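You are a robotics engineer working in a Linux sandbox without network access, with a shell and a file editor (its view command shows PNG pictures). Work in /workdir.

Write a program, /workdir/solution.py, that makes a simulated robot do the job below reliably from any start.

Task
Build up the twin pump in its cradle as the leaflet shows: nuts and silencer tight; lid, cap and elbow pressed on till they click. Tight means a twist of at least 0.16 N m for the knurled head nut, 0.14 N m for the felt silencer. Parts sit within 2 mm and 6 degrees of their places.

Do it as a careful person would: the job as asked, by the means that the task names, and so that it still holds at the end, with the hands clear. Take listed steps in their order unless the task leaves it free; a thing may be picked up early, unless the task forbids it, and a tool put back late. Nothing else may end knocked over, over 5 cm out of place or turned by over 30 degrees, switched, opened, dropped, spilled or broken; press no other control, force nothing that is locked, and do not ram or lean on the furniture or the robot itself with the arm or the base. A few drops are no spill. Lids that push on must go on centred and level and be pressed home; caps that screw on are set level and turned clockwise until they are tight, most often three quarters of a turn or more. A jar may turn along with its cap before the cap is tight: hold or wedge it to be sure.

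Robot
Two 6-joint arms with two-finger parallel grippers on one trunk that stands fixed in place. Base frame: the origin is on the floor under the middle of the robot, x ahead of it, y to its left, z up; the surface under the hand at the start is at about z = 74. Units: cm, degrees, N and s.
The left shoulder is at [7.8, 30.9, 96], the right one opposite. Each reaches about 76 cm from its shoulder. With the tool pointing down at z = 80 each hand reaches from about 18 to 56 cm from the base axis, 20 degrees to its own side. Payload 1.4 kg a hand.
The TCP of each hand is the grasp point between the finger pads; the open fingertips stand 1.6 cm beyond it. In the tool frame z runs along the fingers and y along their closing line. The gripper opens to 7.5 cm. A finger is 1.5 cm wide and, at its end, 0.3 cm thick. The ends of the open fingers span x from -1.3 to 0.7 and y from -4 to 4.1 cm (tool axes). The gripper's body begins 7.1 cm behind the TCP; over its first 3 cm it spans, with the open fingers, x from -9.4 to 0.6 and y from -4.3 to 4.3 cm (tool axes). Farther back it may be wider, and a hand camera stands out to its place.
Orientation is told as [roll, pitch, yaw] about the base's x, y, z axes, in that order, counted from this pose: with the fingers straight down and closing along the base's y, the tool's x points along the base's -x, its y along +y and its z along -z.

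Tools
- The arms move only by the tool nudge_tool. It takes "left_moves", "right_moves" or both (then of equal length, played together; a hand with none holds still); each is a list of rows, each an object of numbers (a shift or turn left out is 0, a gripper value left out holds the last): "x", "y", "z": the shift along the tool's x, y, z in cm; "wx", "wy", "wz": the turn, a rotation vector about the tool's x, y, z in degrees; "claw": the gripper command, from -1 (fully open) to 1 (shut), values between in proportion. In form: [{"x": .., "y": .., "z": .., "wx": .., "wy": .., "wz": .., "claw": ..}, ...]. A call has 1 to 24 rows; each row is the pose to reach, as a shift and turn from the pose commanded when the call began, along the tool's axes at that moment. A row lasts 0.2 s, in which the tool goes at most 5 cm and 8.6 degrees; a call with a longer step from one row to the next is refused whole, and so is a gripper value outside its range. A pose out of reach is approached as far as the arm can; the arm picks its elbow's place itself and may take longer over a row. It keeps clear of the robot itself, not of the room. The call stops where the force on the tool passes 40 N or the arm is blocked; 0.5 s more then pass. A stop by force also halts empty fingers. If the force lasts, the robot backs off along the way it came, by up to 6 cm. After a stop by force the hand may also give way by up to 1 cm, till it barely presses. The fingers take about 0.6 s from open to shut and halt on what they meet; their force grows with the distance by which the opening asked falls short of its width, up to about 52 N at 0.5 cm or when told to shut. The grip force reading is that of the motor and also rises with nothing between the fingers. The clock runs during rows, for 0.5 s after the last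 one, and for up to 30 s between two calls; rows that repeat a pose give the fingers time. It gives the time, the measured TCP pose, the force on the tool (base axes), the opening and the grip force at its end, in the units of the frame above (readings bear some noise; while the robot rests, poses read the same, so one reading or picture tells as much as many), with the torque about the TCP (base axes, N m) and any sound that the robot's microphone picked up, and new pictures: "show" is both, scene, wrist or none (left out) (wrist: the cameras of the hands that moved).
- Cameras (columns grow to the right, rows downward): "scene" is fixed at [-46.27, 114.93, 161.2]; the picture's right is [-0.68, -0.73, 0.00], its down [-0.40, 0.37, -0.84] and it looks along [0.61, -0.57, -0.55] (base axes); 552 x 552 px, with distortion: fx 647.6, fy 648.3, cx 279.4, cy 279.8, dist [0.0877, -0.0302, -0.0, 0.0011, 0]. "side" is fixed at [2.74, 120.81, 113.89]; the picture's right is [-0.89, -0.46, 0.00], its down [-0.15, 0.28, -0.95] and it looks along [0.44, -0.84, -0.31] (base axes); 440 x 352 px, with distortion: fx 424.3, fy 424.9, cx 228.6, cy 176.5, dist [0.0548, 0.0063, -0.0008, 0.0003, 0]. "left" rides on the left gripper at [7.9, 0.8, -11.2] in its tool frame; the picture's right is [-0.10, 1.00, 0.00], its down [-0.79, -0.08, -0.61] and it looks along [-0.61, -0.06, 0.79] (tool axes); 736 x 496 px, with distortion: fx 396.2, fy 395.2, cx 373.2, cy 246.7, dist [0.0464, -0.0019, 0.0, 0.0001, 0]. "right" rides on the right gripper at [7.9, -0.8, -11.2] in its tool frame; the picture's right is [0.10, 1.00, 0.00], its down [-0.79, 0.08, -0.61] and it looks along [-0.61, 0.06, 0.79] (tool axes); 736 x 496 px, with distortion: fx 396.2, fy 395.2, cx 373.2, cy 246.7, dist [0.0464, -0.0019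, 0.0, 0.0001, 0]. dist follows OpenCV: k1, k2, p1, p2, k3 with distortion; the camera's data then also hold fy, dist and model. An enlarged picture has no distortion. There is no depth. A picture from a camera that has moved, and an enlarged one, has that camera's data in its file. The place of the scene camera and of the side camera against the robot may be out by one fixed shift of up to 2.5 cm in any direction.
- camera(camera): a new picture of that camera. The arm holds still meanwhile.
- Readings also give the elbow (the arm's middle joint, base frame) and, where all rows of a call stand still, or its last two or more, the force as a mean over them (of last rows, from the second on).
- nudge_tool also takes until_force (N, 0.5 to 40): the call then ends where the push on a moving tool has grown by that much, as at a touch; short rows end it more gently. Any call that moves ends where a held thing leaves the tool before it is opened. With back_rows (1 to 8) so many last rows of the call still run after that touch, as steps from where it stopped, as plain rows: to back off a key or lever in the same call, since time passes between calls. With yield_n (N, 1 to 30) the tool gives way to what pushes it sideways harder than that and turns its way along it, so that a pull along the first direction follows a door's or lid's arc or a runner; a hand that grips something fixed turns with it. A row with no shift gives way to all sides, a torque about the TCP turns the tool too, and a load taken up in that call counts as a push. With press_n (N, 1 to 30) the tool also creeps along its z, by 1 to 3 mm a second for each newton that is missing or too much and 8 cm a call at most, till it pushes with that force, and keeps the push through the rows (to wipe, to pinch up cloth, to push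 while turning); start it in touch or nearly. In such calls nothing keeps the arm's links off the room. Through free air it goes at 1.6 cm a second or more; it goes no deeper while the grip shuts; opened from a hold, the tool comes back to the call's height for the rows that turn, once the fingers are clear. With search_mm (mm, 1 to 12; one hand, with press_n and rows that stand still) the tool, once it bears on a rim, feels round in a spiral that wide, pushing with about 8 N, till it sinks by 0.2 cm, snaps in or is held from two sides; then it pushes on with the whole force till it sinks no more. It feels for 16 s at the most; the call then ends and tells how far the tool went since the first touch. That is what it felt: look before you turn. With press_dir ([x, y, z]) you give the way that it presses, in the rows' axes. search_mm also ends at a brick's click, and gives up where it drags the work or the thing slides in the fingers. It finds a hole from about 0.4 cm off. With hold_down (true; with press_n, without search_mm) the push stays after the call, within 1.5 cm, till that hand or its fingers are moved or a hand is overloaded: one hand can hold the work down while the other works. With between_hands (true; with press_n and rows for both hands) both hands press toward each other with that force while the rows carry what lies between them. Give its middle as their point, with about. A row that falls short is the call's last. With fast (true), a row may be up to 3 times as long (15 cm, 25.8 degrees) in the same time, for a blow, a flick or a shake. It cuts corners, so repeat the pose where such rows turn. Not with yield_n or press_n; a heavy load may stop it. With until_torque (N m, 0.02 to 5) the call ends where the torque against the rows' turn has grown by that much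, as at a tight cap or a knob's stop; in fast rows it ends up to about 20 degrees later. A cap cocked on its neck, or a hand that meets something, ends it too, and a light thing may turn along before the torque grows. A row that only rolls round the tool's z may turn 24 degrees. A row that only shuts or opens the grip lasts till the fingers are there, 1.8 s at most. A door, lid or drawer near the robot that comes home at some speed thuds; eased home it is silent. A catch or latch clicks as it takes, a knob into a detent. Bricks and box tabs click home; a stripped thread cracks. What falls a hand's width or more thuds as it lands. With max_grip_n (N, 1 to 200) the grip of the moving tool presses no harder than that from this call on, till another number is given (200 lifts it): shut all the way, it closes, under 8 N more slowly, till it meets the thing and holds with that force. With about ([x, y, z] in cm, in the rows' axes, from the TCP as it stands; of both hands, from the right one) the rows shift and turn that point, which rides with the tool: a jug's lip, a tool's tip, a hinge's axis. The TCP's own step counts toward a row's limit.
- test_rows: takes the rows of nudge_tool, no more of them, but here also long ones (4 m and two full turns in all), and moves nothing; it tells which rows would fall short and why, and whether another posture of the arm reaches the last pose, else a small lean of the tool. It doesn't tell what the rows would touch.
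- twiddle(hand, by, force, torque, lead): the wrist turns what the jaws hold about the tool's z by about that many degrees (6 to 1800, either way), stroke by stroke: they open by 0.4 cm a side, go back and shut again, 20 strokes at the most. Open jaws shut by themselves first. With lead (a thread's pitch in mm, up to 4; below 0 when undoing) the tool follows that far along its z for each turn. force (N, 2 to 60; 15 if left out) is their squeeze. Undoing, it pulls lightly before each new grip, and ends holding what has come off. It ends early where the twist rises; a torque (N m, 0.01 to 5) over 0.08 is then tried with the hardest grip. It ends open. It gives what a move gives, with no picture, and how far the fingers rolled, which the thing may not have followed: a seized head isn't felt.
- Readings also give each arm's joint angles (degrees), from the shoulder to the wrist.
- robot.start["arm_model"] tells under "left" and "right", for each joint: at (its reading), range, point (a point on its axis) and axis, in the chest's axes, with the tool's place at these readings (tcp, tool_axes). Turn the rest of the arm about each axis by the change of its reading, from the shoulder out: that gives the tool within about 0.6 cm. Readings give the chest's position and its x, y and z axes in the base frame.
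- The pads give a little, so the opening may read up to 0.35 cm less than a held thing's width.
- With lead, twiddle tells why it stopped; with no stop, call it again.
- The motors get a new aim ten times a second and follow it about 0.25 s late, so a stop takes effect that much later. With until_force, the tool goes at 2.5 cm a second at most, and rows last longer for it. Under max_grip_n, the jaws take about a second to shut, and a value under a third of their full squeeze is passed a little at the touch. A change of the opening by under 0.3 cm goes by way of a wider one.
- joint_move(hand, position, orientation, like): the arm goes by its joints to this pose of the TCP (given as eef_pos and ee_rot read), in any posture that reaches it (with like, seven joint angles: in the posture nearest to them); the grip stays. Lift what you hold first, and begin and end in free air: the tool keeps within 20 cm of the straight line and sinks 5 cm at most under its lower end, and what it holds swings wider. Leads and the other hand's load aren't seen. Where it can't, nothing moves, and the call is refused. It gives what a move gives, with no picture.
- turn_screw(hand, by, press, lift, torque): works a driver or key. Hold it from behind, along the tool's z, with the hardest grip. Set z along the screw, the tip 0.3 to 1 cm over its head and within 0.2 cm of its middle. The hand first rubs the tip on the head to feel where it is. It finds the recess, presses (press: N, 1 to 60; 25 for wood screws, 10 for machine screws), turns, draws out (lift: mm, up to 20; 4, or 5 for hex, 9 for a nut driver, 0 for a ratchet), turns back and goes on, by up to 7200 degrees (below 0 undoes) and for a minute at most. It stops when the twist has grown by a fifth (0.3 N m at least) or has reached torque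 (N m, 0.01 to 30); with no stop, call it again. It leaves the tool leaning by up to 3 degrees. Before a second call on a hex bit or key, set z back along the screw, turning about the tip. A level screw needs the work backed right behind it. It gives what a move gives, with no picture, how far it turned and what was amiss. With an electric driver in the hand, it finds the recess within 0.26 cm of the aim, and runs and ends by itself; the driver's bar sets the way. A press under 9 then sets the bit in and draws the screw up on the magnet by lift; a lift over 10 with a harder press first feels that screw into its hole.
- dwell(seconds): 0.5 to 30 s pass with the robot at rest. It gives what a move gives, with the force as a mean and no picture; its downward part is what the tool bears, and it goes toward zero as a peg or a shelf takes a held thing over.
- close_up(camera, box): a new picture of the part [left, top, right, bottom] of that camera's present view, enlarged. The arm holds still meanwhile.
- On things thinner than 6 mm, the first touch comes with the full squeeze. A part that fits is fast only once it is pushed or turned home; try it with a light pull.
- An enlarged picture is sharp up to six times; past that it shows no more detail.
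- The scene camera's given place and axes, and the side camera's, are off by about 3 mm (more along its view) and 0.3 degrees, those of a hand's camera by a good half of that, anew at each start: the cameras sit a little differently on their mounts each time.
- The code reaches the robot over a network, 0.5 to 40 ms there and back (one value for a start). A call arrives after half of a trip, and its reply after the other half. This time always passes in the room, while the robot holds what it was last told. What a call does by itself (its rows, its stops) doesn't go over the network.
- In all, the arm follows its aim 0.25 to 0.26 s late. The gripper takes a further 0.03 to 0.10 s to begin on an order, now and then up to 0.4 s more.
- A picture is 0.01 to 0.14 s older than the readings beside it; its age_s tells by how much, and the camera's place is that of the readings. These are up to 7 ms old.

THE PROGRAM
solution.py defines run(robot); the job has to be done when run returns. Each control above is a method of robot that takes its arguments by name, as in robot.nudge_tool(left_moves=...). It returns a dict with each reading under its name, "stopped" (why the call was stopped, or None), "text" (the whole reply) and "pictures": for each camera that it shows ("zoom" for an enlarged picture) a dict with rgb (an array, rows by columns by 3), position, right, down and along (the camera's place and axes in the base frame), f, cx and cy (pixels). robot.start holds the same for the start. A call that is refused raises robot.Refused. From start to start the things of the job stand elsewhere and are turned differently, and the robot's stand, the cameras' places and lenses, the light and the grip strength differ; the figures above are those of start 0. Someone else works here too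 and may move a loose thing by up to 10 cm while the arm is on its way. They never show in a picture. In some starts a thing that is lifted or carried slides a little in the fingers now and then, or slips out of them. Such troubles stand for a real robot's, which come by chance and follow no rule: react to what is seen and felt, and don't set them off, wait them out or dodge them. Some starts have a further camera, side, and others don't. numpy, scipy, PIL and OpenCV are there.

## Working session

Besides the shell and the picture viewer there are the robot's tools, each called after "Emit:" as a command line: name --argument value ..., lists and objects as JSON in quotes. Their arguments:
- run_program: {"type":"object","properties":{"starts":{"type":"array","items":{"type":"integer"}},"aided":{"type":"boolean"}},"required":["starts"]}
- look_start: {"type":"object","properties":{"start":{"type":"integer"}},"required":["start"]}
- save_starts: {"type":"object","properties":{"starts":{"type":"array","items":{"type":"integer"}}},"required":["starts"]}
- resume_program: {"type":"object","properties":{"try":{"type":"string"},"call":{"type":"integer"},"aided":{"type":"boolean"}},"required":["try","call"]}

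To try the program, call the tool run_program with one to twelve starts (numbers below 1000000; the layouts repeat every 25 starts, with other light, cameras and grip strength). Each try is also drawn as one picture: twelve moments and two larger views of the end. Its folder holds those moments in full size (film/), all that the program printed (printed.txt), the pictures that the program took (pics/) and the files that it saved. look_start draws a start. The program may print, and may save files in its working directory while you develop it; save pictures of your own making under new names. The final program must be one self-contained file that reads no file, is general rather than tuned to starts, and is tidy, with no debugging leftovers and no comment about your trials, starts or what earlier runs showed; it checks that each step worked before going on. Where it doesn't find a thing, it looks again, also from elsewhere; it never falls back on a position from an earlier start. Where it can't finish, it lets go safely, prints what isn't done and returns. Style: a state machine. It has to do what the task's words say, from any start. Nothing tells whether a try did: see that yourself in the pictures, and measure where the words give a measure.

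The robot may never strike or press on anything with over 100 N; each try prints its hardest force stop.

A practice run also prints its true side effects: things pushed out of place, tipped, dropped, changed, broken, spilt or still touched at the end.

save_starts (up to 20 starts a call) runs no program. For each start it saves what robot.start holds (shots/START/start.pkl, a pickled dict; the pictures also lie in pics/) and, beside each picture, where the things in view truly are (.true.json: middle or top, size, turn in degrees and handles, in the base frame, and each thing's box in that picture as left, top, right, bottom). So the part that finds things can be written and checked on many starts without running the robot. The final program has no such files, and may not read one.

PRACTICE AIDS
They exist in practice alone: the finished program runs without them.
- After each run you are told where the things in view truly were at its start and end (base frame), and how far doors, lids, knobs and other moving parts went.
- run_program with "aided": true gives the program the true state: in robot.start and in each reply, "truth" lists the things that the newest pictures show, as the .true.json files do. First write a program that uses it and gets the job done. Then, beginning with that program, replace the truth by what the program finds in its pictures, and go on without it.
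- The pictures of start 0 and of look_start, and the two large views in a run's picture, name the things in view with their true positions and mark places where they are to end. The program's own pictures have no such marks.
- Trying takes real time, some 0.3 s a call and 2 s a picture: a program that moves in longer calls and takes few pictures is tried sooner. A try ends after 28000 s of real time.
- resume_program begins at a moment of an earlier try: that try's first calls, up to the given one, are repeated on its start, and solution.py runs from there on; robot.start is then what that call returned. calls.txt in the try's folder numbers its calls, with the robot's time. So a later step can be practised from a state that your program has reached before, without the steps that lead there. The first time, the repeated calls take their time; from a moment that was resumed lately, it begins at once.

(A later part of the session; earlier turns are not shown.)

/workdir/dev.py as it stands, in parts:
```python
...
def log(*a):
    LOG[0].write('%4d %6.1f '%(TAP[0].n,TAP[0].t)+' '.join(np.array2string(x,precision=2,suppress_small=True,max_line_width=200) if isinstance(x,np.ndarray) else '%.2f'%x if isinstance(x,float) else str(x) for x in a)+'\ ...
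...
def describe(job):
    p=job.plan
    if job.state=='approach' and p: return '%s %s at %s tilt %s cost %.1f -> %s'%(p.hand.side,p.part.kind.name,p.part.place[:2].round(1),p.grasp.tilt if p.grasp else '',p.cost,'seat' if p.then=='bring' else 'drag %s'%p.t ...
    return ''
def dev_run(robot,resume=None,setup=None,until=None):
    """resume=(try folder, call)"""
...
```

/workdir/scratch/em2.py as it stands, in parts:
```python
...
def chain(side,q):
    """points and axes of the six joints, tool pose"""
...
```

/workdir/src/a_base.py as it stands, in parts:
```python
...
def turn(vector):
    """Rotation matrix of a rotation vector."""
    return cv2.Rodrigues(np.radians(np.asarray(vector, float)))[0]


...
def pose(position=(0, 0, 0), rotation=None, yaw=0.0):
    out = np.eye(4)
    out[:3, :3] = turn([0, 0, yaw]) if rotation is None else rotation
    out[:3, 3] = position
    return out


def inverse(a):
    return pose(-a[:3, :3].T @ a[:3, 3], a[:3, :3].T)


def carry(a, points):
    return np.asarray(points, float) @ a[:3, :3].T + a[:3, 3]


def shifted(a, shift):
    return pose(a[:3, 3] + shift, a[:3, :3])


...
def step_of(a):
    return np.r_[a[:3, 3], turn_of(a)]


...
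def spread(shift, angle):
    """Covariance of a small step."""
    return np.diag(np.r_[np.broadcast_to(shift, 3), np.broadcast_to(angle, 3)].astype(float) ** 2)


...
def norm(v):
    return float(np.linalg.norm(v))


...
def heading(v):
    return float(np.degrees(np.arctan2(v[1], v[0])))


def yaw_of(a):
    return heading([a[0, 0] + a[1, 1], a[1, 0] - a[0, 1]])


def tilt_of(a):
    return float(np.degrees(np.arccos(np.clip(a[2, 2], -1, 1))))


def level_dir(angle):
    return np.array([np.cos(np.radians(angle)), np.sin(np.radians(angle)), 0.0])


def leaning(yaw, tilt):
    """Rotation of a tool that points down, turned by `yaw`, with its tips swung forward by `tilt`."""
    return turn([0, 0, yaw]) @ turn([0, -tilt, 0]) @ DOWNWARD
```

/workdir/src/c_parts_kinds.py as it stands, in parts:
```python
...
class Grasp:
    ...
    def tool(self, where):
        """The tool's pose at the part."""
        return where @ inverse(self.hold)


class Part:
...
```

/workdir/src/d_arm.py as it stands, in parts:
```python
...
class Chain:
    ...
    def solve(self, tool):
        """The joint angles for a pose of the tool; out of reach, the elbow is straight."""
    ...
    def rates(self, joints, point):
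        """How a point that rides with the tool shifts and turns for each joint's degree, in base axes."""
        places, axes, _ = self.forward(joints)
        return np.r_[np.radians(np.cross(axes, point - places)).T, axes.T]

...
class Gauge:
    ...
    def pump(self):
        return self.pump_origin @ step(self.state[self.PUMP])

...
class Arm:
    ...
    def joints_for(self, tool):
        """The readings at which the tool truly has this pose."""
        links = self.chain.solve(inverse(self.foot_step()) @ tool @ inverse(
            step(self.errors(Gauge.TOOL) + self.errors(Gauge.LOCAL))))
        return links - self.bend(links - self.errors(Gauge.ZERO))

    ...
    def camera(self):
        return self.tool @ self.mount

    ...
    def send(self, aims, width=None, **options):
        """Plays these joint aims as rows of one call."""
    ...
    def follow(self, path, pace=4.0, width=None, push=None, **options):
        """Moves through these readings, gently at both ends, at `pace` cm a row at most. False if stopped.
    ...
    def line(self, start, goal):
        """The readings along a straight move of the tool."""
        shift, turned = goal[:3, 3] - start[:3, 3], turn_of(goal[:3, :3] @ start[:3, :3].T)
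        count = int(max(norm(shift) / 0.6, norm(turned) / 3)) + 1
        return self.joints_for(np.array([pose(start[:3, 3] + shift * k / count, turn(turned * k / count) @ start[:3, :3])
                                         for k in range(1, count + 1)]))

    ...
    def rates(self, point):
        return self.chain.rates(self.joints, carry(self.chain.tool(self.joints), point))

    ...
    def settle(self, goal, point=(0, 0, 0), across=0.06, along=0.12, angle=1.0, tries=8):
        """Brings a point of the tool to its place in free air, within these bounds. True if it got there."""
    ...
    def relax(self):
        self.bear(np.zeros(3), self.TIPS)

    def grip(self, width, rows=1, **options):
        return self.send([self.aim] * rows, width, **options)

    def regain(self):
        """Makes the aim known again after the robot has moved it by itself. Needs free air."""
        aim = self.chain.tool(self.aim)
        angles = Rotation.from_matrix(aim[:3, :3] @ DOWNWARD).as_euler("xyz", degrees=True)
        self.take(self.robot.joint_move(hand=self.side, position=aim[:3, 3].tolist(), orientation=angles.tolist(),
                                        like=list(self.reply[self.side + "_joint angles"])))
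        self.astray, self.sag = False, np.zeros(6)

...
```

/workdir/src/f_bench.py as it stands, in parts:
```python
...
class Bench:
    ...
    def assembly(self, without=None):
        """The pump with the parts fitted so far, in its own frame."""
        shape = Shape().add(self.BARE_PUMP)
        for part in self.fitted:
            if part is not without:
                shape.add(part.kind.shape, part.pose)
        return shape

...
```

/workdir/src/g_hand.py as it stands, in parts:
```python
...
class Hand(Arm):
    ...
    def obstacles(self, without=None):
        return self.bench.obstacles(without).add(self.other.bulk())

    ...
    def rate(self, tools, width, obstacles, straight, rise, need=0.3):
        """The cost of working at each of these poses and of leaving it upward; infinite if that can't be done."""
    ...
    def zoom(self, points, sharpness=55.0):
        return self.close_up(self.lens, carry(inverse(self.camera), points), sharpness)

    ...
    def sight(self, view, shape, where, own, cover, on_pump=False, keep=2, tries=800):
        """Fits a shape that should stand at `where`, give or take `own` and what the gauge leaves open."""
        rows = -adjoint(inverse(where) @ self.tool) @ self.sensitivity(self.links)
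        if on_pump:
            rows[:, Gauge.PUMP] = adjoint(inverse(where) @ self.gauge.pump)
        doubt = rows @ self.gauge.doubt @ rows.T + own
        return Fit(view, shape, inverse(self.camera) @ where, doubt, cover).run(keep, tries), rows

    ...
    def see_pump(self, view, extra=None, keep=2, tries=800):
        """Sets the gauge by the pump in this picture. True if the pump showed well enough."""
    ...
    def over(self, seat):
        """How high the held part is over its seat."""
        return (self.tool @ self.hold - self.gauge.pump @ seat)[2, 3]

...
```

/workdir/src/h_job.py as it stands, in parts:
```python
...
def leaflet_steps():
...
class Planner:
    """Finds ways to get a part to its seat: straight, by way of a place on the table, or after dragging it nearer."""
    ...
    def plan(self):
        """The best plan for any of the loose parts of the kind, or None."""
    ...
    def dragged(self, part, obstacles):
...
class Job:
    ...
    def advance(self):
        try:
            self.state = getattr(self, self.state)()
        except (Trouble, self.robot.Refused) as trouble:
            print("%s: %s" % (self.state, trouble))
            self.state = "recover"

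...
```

```bash
cd /workdir && cat > scratch/nutx.py <<'E'
from dev import *
def yaws_free(h,job,grasp,spot):
    yaws=np.arange(-180,181,10)+heading(spot[:3,3]-h.chain.foot)
    tools=np.array([grasp.tool(pose(spot[:3,3],yaw=y)) for y in yaws])
    ok=np.isfinite(h.rate(tools,grasp.wide,job.bench.obstacles(),20,1.0,0.05))
    return yaws[ok]
def st(h,tag):
    r=h.reply; T=inverse(h.gauge.pump)@h.tool
    lag=h.aim-h.joints-h.sag; J=h.rates(h.TIPS); Jm=np.r_[J[:3]*np.degrees(1)/100,J[3:]]
    W=np.linalg.solve(Jm.T,lag*h.STIFFNESS)
    log(tag,(T@[0,0,1.5,1])[:3],'yaw %.1f'%(yaw_of(T@pose(rotation=DOWNWARD))),'lag',lag,'W',W[[0,1,2,5]],'tq %.2f'%r[h.side+'_ft_torque'][2],'F',h.force,'w %.2f'%h.width,r[h.side+'_finger_force'],(r['stopped'] or '')[:60],r['text'].partition('heard:')[2][:20].split('\n')[0])
def arc(h,grasp,spot,y0,y1,z):
    return h.joints_for(np.array([shifted(grasp.tool(pose(spot[:3,3],yaw=y)),z*UP) for y in np.linspace(y0,y1,int(abs(y1-y0)/3)+2)[1:]]))
def cur(h): return yaw_of(h.tool@pose(rotation=DOWNWARD))
def look(h,job,kind,seat):
    view=h.zoom(carry(h.gauge.pump@seat,kind.hull*2.5),50.0); h.see_pump(view,Part(kind,seat))
    cover=h.cover().add(job.bench.assembly(),inverse(h.camera)@h.gauge.pump)
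    fit,_=h.sight(view,kind.shape,h.gauge.pump@seat,spread([.08,.08,.4],[1.5,1.5,.1]),cover,True)
    p=inverse(h.gauge.pump)@h.camera@fit.pose; log('NUT AT',p[:3,3],tilt_of(p),fit.score); return p[2,3]-seat[2,3]
E
cat > solution.py <<'E'
import sys; sys.path[:0]=['/workdir/scratch','/workdir']
from dev import *
ST=int(os.getcwd().split('start')[-1])
def body(robot):
    job=dev_run(robot,until=lambda j:True); out=[]; R=np.random.default_rng(0)
    for h in job.hands:
        h.regain(); h.follow(h.line(h.tool,pose([44,h.chain.foot[1],104],leaning(0,0))))
    for n in range(420):
        h=job.hands[n%4==3]; sw=R.uniform(-75,75); tilt=R.choice([0,0,R.uniform(-30,50)]); roll=R.uniform(-110,110); rot=leaning(sw+R.normal()*12,tilt)@turn([0,0,roll])
        f=h.chain.foot*[1,1,0]; down=n%3==0
        if down: r=R.uniform(14,32); P=[f+r*level_dir(sw)+z*UP for z in np.linspace(100,76,21)]
        else: z=R.choice([R.uniform(75,86),R.uniform(75,108)]); P=[f+r*level_dir(sw)+z*UP for r in np.linspace(36,12,21)]
        T=[pose(f+38*level_dir(sw)+100*UP,rot)]+[pose(p,rot) for p in P]
        back=inverse(h.chain.tool(h.aim)); rows=[dict(zip(("x","y","z","wx","wy","wz"),map(float,step_of(back@t)))) for t in T]
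        try: o=robot.test_rows(**{h.side+'_moves':rows}); out.append((h.side,np.array(T),o['text']))
        except robot.Refused as e: print(e)
    pickle.dump(out,open('body.pkl','wb'))
def nut(robot):
    from nutx import yaws_free,st,arc,cur,look
    job=dev_run(robot,('020_start2',858),until=lambda j:True); h=job.fitter; seat=job.plan.target; g=job.plan.grasp; kind=NUT
    spot=h.gauge.pump@seat; Y=yaws_free(h,job,g,spot); log('yaws',Y); z=h.over(seat); st(h,'start')
    tight=False
    for k in range(12):
        y=cur(h)
        while y>Y.min()+3 and not tight:
            y1=max(y-55,Y.min()); tight=not h.follow(arc(h,g,spot,y,y1,z),4.0,push=3.0,until_torque=0.25); y=y1; z=min(h.over(seat),z); st(h,'turn')
        if tight:
            for i in range(14):
                h.send([h.aim+[0,0,0,0,0,0.8*np.sign(arc(h,g,spot,cur(h),cur(h)-5,z)[-1,5]-h.joints[5])]]); st(h,'tighten')
        h.relax(); part,h.part=h.part,None; h.grip(g.wide); st(h,'open')
        h.follow(arc(h,g,spot,cur(h),Y.max(),z+0.3),4.0); st(h,'back')
        z=look(h,job,kind,seat); spot=h.gauge.pump@seat
        if tight and z<0.12: break
        tight=False
        h.settle(shifted(g.tool(pose(spot[:3,3],yaw=Y.max())),(z+0.1)*UP),h.TIPS,0.12,0.15,1.5,4); h.grip(0.0); h.part=part; h.hold=g.hold; st(h,'shut')
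def run(robot):
    if ST==20: return body(robot)
    if ST==2: return nut(robot)
    job=dev_run(robot,until=lambda j:j.state=='choose')
    S={s.kind:s for s in leaflet_steps()}
    for k in {3:(BLACK_HEAD,PLATE),21:(BLACK_HEAD,),13:(BLACK_HEAD,NUT,REED),6:(BLACK_HEAD,)}[ST]:
        for rnd in range(2):
            part=max([p for p in job.bench.loose if p.kind is k],key=lambda p:min(norm(p.place-h.chain.foot) for h in job.hands))
            plans=list(Planner(job.bench,job.fitter,S[k]).dragged(part,job.bench.obstacles(part)))
            if not plans: log('no plan',k.name); break
            job.plan=min(plans,key=lambda p:p.cost); job.state='approach'; log(describe(job),yaw_of(part.pose),(inverse(job.plan.grasp.hold)@[0,0,1.5,1])[:3],job.plan.grasp.tool(part.pose)[2,:3])
            job.advance(); p0=part.pose.copy()
            if job.state!='drag': log(job.state); break
            job.advance(); log('DRAGGED',k.name,job.plan.target,part.place-p0[:3,3],yaw_of(part.pose)-yaw_of(p0),job.state,part in job.bench.loose)
            if part in job.bench.loose and norm(part.place-p0[:3,3])>0.6*norm(job.plan.target): break
E
```

```text
(no output)
```

Emit:
run_program --starts '[20,3,13,21,6]' --aided true

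```text
start 20: the program ran to its end; ended at 21 s after 424 calls; force stops 0; side effects: none; picture: runs/021_start20/film.png
truly, at the start (base frame, cm): twin cylinder sleeve middle [59.1, 20.3, 75.6], turned -38.0 degrees; pegged valve plate middle [54.3, 39.4, 74.8], turned -5.0 degrees; reed valve middle [61.3, 46.6, 74.4], turned 47.0 degrees; head gasket middle [40.5, 63.0, 75.8], turned -90.0 degrees; black intake head middle [71.0, 26.7, 75.1], turned 88.0 degrees; twin cylinder sleeve middle [58.3, -2.8, 75.6], turned 75.0 degrees; pegged valve plate middle [42.7, -0.4, 74.8], turned 29.0 degrees; reed valve middle [40.4, 39.1, 74.4], turned -100.0 degrees; head gasket middle [56.6, -21.0, 75.8], turned -92.0 degrees; silver outlet head middle [37.7, -22.3, 75.1], turned 79.0 degrees; copper link pipe middle [29.0, 21.0, 76.4], turned -90.0 degrees; twin pump capacitor middle [22.5, 29.8, 77.6], turned 51.0 degrees; knurled head nut middle [60.7, 52.5, 74.7], turned -133.0 degrees; knurled head nut middle [38.5, 72.6, 74.7], turned -117.0 degrees; knurled head nut middle [54.7, 13.9, 74.7], turned 10.0 degrees; knurled head nut middle [51.3, 0.0, 74.7], turned 157.0 degrees
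truly, at the end (base frame, cm): twin cylinder sleeve middle [59.1, 20.3, 75.6], turned -38.0 degrees; pegged valve plate middle [54.3, 39.4, 74.8], turned -5.0 degrees; reed valve middle [61.3, 46.6, 74.4], turned 47.0 degrees; head gasket middle [40.5, 63.0, 75.8], turned -90.0 degrees; black intake head middle [71.0, 26.7, 75.1], turned 88.0 degrees; twin cylinder sleeve middle [58.3, -2.8, 75.6], turned 75.0 degrees; pegged valve plate middle [42.7, -0.4, 74.8], turned 29.0 degrees; reed valve middle [40.4, 39.1, 74.4], turned -100.0 degrees; head gasket middle [56.6, -21.0, 75.8], turned -92.0 degrees; silver outlet head middle [37.7, -22.3, 75.1], turned 79.0 degrees; copper link pipe middle [29.0, 21.0, 76.4], turned -90.0 degrees; twin pump capacitor middle [22.5, 29.8, 77.6], turned 51.0 degrees; knurled head nut middle [60.7, 52.5, 74.7], turned -133.0 degrees; knurled head nut middle [38.5, 72.6, 74.7], turned -117.0 degrees; knurled head nut middle [54.7, 13.9, 74.7], turned 10.0 degrees; knurled head nut middle [51.3, 0.0, 74.7], turned 157.0 degrees
fitted 0 pump

start 3: the program ran to its end; ended at 207 s after 115 calls; force stops 0; side effects: none; picture: runs/021_start3/film.png
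truly, at the start (base frame, cm): twin cylinder sleeve middle [23.7, 45.1, 75.6], turned 41.0 degrees; pegged valve plate middle [65.3, 19.3, 74.8], turned 98.0 degrees; reed valve middle [31.2, 39.3, 74.4], turned 47.0 degrees; head gasket middle [40.5, 63.0, 75.8], turned -90.0 degrees; black intake head middle [73.4, 57.4, 75.1], turned -47.0 degrees; twin cylinder sleeve middle [56.2, 27.8, 75.6], turned -170.0 degrees; pegged valve plate middle [35.4, -1.4, 74.8], turned 111.0 degrees; reed valve middle [32.8, 9.2, 74.4], turned 90.0 degrees; head gasket middle [57.0, -21.0, 75.8], turned -90.0 degrees; silver outlet head middle [33.9, -29.9, 75.1], turned -137.0 degrees; copper link pipe middle [29.0, 21.0, 76.4], turned -90.0 degrees; twin pump capacitor middle [65.4, 48.3, 77.6], turned -7.0 degrees; knurled head nut middle [37.5, 41.0, 74.7], turned 122.0 degrees; knurled head nut middle [52.9, 60.8, 74.7], turned -148.0 degrees; knurled head nut middle [46.5, 1.4, 74.7], turned 110.0 degrees; knurled head nut middle [55.1, -11.1, 74.7], turned 161.0 degrees
truly, at the end (base frame, cm): twin cylinder sleeve middle [23.7, 45.1, 75.6], turned 41.0 degrees; pegged valve plate middle [65.2, 19.4, 74.8], turned 98.0 degrees; reed valve middle [31.2, 39.3, 74.4], turned 47.0 degrees; head gasket middle [40.5, 63.0, 75.8], turned -90.0 degrees; black intake head middle [71.8, 57.5, 75.1], turned -44.0 degrees; twin cylinder sleeve middle [56.2, 27.8, 75.6], turned -170.0 degrees; pegged valve plate middle [35.4, -1.4, 74.8], turned 111.0 degrees; reed valve middle [32.8, 9.2, 74.4], turned 90.0 degrees; head gasket middle [57.0, -21.0, 75.8], turned -90.0 degrees; silver outlet head middle [33.9, -29.9, 75.1], turned -137.0 degrees; copper link pipe middle [29.0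, 21.0, 76.4], turned -90.0 degrees; twin pump capacitor middle [65.4, 48.3, 77.6], turned -7.0 degrees; knurled head nut middle [37.5, 41.0, 74.7], turned 122.0 degrees; knurled head nut middle [52.9, 60.8, 74.7], turned -148.0 degrees; knurled head nut middle [46.5, 1.4, 74.7], turned 110.0 degrees; knurled head nut middle [55.1, -11.1, 74.7], turned 161.0 degrees
fitted 0 pump [43.38 20.78 74.27]

start 13: the program ran to its end; ended at 236 s after 144 calls; force stops 0; side effects: none; picture: runs/021_start13/film.png
truly, at the start (base frame, cm): twin cylinder sleeve middle [62.2, 37.2, 75.6], turned -80.0 degrees; pegged valve plate middle [49.0, 40.5, 74.8], turned 24.0 degrees; reed valve middle [32.9, 19.6, 74.4], turned 68.0 degrees; head gasket middle [40.5, 63.0, 75.8], turned -90.0 degrees; black intake head middle [63.2, 51.1, 75.1], turned -4.0 degrees; twin cylinder sleeve middle [46.5, -35.7, 75.6], turned 161.0 degrees; pegged valve plate middle [56.8, 4.5, 74.8], turned -75.0 degrees; reed valve middle [56.9, 24.3, 74.4], turned 6.0 degrees; head gasket middle [57.0, -21.0, 75.8], turned -90.0 degrees; silver outlet head middle [43.0, -6.2, 75.1], turned -179.0 degrees; copper link pipe middle [29.0, 21.0, 76.4], turned -90.0 degrees; twin pump capacitor middle [68.8, 20.3, 77.6], turned -103.0 degrees; knurled head nut middle [56.3, 34.3, 74.7], turned 154.0 degrees; knurled head nut middle [73.7, 58.7, 74.7], turned 150.0 degrees; knurled head nut middle [42.4, 2.6, 74.7], turned -173.0 degrees; knurled head nut middle [56.6, 19.0, 74.7], turned 68.0 degrees
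truly, at the end (base frame, cm): twin cylinder sleeve middle [62.2, 37.2, 75.6], turned -80.0 degrees; pegged valve plate middle [49.0, 40.5, 74.8], turned 24.0 degrees; reed valve middle [32.9, 19.6, 74.4], turned 68.0 degrees; head gasket middle [40.5, 63.0, 75.8], turned -90.0 degrees; black intake head middle [56.3, 51.2, 75.1], turned -24.0 degrees; twin cylinder sleeve middle [46.5, -35.7, 75.6], turned 161.0 degrees; pegged valve plate middle [56.8, 4.5, 74.8], turned -75.0 degrees; reed valve middle [56.5, 26.2, 74.4], turned 6.0 degrees; head gasket middle [57.0, -21.0, 75.8], turned -90.0 degrees; silver outlet head middle [43.0, -6.2, 75.1], turned -179.0 degrees; copper link pipe middle [29.0, 21.0, 76.4], turned -90.0 degrees; twin pump capacitor middle [68.8, 20.3, 77.6], turned -103.0 degrees; knurled head nut middle [56.3, 34.3, 74.7], turned 154.0 degrees; knurled head nut middle [73.1, 60.3, 74.7], turned 137.0 degrees; knurled head nut middle [42.4, 2.6, 74.7], turned -173.0 degrees; knurled head nut middle [56.6, 19.0, 74.7], turned 68.0 degrees
fitted 0 pump [42.5  21.3  74.29]

start 21: the program ran to its end; ended at 129 s after 74 calls; force stops 0; side effects: none; picture: runs/021_start21/film.png
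truly, at the start (base frame, cm): twin cylinder sleeve middle [62.1, 31.1, 75.6], turned -87.0 degrees; pegged valve plate middle [42.7, 40.2, 74.8], turned -165.0 degrees; reed valve middle [33.2, 46.5, 74.4], turned -80.0 degrees; head gasket middle [40.5, 63.0, 75.8], turned -90.0 degrees; black intake head middle [67.5, 57.0, 75.1], turned -121.0 degrees; twin cylinder sleeve middle [62.3, 18.1, 75.6], turned -12.0 degrees; pegged valve plate middle [45.1, 4.0, 74.8], turned -64.0 degrees; reed valve middle [24.6, -13.1, 74.4], turned 156.0 degrees; head gasket middle [57.0, -21.0, 75.8], turned -90.0 degrees; silver outlet head middle [38.2, -12.0, 75.1], turned 27.0 degrees; copper link pipe middle [29.0, 21.0, 76.4], turned -90.0 degrees; twin pump capacitor middle [41.1, 51.1, 77.6], turned 35.0 degrees; knurled head nut middle [22.6, 41.3, 74.7], turned 31.0 degrees; knurled head nut middle [59.1, 66.6, 74.7], turned -44.0 degrees; knurled head nut middle [63.5, -10.5, 74.7], turned 162.0 degrees; knurled head nut middle [55.9, 3.6, 74.7], turned -99.0 degrees
truly, at the end (base frame, cm): twin cylinder sleeve middle [62.1, 31.1, 75.6], turned -87.0 degrees; pegged valve plate middle [42.7, 40.2, 74.8], turned -165.0 degrees; reed valve middle [33.2, 46.5, 74.4], turned -80.0 degrees; head gasket middle [40.5, 63.0, 75.8], turned -90.0 degrees; black intake head middle [64.6, 56.6, 75.1], turned -133.0 degrees; twin cylinder sleeve middle [62.3, 18.1, 75.6], turned -12.0 degrees; pegged valve plate middle [45.1, 4.0, 74.8], turned -64.0 degrees; reed valve middle [24.6, -13.1, 74.4], turned 156.0 degrees; head gasket middle [57.0, -21.0, 75.8], turned -90.0 degrees; silver outlet head middle [38.2, -12.0, 75.1], turned 27.0 degrees; copper link pipe middle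 [29.0, 21.0, 76.4], turned -90.0 degrees; twin pump capacitor middle [41.1, 51.1, 77.6], turned 35.0 degrees; knurled head nut middle [22.6, 41.3, 74.7], turned 31.0 degrees; knurled head nut middle [59.1, 66.6, 74.7], turned -44.0 degrees; knurled head nut middle [63.5, -10.5, 74.7], turned 162.0 degrees; knurled head nut middle [55.9, 3.6, 74.7], turned -99.0 degrees
fitted 0 pump [42.86 20.98 74.3 ]

start 6: the program ran to its end; ended at 159 s after 76 calls; force stops 0; side effects: none; picture: runs/021_start6/film.png
truly, at the start (base frame, cm): twin cylinder sleeve middle [30.4, 34.6, 75.6], turned 161.0 degrees; pegged valve plate middle [70.1, 45.1, 74.8], turned 144.0 degrees; reed valve middle [51.8, 12.5, 74.4], turned 2.0 degrees; head gasket middle [40.4, 62.9, 75.8], turned -91.0 degrees; black intake head middle [71.8, 63.2, 75.1], turned -62.0 degrees; twin cylinder sleeve middle [65.5, 26.4, 75.6], turned 95.0 degrees; pegged valve plate middle [36.5, -19.3, 74.8], turned 162.0 degrees; reed valve middle [49.4, -30.6, 74.4], turned 138.0 degrees; head gasket middle [57.0, -21.0, 75.8], turned -90.0 degrees; silver outlet head middle [42.6, -2.3, 75.1], turned 110.0 degrees; copper link pipe middle [29.0, 21.0, 76.4], turned -90.0 degrees; twin pump capacitor middle [35.7, 56.3, 77.6], turned -117.0 degrees; knurled head nut middle [49.0, 41.5, 74.7], turned 25.0 degrees; knurled head nut middle [52.0, 70.9, 74.7], turned -121.0 degrees; knurled head nut middle [51.0, -6.9, 74.7], turned -93.0 degrees; knurled head nut middle [32.9, 4.9, 74.7], turned 51.0 degrees
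truly, at the end (base frame, cm): twin cylinder sleeve middle [30.4, 34.6, 75.6], turned 161.0 degrees; pegged valve plate middle [70.1, 45.1, 74.8], turned 144.0 degrees; reed valve middle [51.8, 12.5, 74.4], turned 2.0 degrees; head gasket middle [40.4, 62.9, 75.8], turned -91.0 degrees; black intake head middle [71.8, 63.2, 75.1], turned -62.0 degrees; twin cylinder sleeve middle [65.5, 26.4, 75.6], turned 95.0 degrees; pegged valve plate middle [36.5, -19.3, 74.8], turned 162.0 degrees; reed valve middle [49.4, -30.6, 74.4], turned 138.0 degrees; head gasket middle [57.0, -21.0, 75.8], turned -90.0 degrees; silver outlet head middle [42.6, -2.3, 75.1], turned 110.0 degrees; copper link pipe middle [29.0, 21.0, 76.4], turned -90.0 degrees; twin pump capacitor middle [35.7, 56.3, 77.6], turned -117.0 degrees; knurled head nut middle [49.0, 41.5, 74.7], turned 25.0 degrees; knurled head nut middle [52.0, 70.9, 74.7], turned -121.0 degrees; knurled head nut middle [51.0, -6.9, 74.7], turned -93.0 degrees; knurled head nut middle [32.9, 4.9, 74.7], turned 51.0 degrees
fitted 0 pump [42.33 21.12 74.31]
```

Emit:
resume_program --try "020_start2" --call 858 --aided true

```text
start 2: the program ran to its end; ended at 1374 s after 144 calls; force stops 0; side effects: none; picture: runs/022_start2/film.png
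truly, at the start (base frame, cm): twin cylinder sleeve middle [60.2, 43.5, 75.6], turned 71.0 degrees; pegged valve plate middle [61.8, 26.3, 74.8], turned 43.0 degrees; reed valve middle [24.1, 63.9, 74.4], turned 94.0 degrees; head gasket middle [40.5, 63.0, 75.8], turned -90.0 degrees; black intake head middle [49.4, 49.6, 75.1], turned 129.0 degrees; twin cylinder sleeve middle [60.7, 11.4, 75.6], turned -19.0 degrees; pegged valve plate middle [41.0, 2.5, 74.8], turned -96.0 degrees; reed valve middle [26.6, 7.2, 74.4], turned 57.0 degrees; head gasket middle [57.0, -21.0, 75.8], turned -90.0 degrees; silver outlet head middle [26.8, -19.9, 75.1], turned 62.0 degrees; copper link pipe middle [29.0, 21.0, 76.4], turned -90.0 degrees; twin pump capacitor middle [63.1, 62.2, 77.6], turned 97.0 degrees; knurled head nut middle [31.8, 34.2, 74.7], turned 147.0 degrees; knurled head nut middle [54.1, 60.6, 74.7], turned 68.0 degrees; knurled head nut middle [57.6, 0.5, 74.7], turned -123.0 degrees; knurled head nut middle [47.7, -6.4, 74.7], turned 75.0 degrees
truly, at the end (base frame, cm): twin cylinder sleeve middle [43.0, 27.0, 86.6], turned 56.0 degrees; pegged valve plate middle [46.9, -6.3, 76.0], turned -159.0 degrees; reed valve middle [43.0, 27.1, 89.7], turned 89.0 degrees; head gasket middle [43.0, 26.9, 89.5], turned -90.0 degrees; black intake head middle [43.0, 27.0, 90.7], turned -90.0 degrees; twin cylinder sleeve middle [43.0, 14.9, 86.6], turned -50.0 degrees; pegged valve plate middle [43.0, 27.0, 89.2], turned -90.0 degrees; reed valve middle [42.9, 15.3, 88.1], turned 90.0 degrees; head gasket middle [42.9, 15.4, 91.3], turned -90.0 degrees; silver outlet head middle [43.8, 18.6, 87.2], turned -30.0 degrees; copper link pipe middle [29.0, 21.0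, 76.4], turned -90.0 degrees; twin pump capacitor middle [54.5, 31.8, 75.5], turned -74.0 degrees; knurled head nut middle [46.4, 27.0, 92.4], turned 37.0 degrees; knurled head nut middle [54.1, 60.6, 74.7], turned 68.0 degrees; knurled head nut middle [57.6, 0.5, 74.7], turned -123.0 degrees; knurled head nut middle [48.3, -7.8, 74.8], turned 69.0 degrees
fitted 13 pump [43.39 20.82 74.3 ]
```

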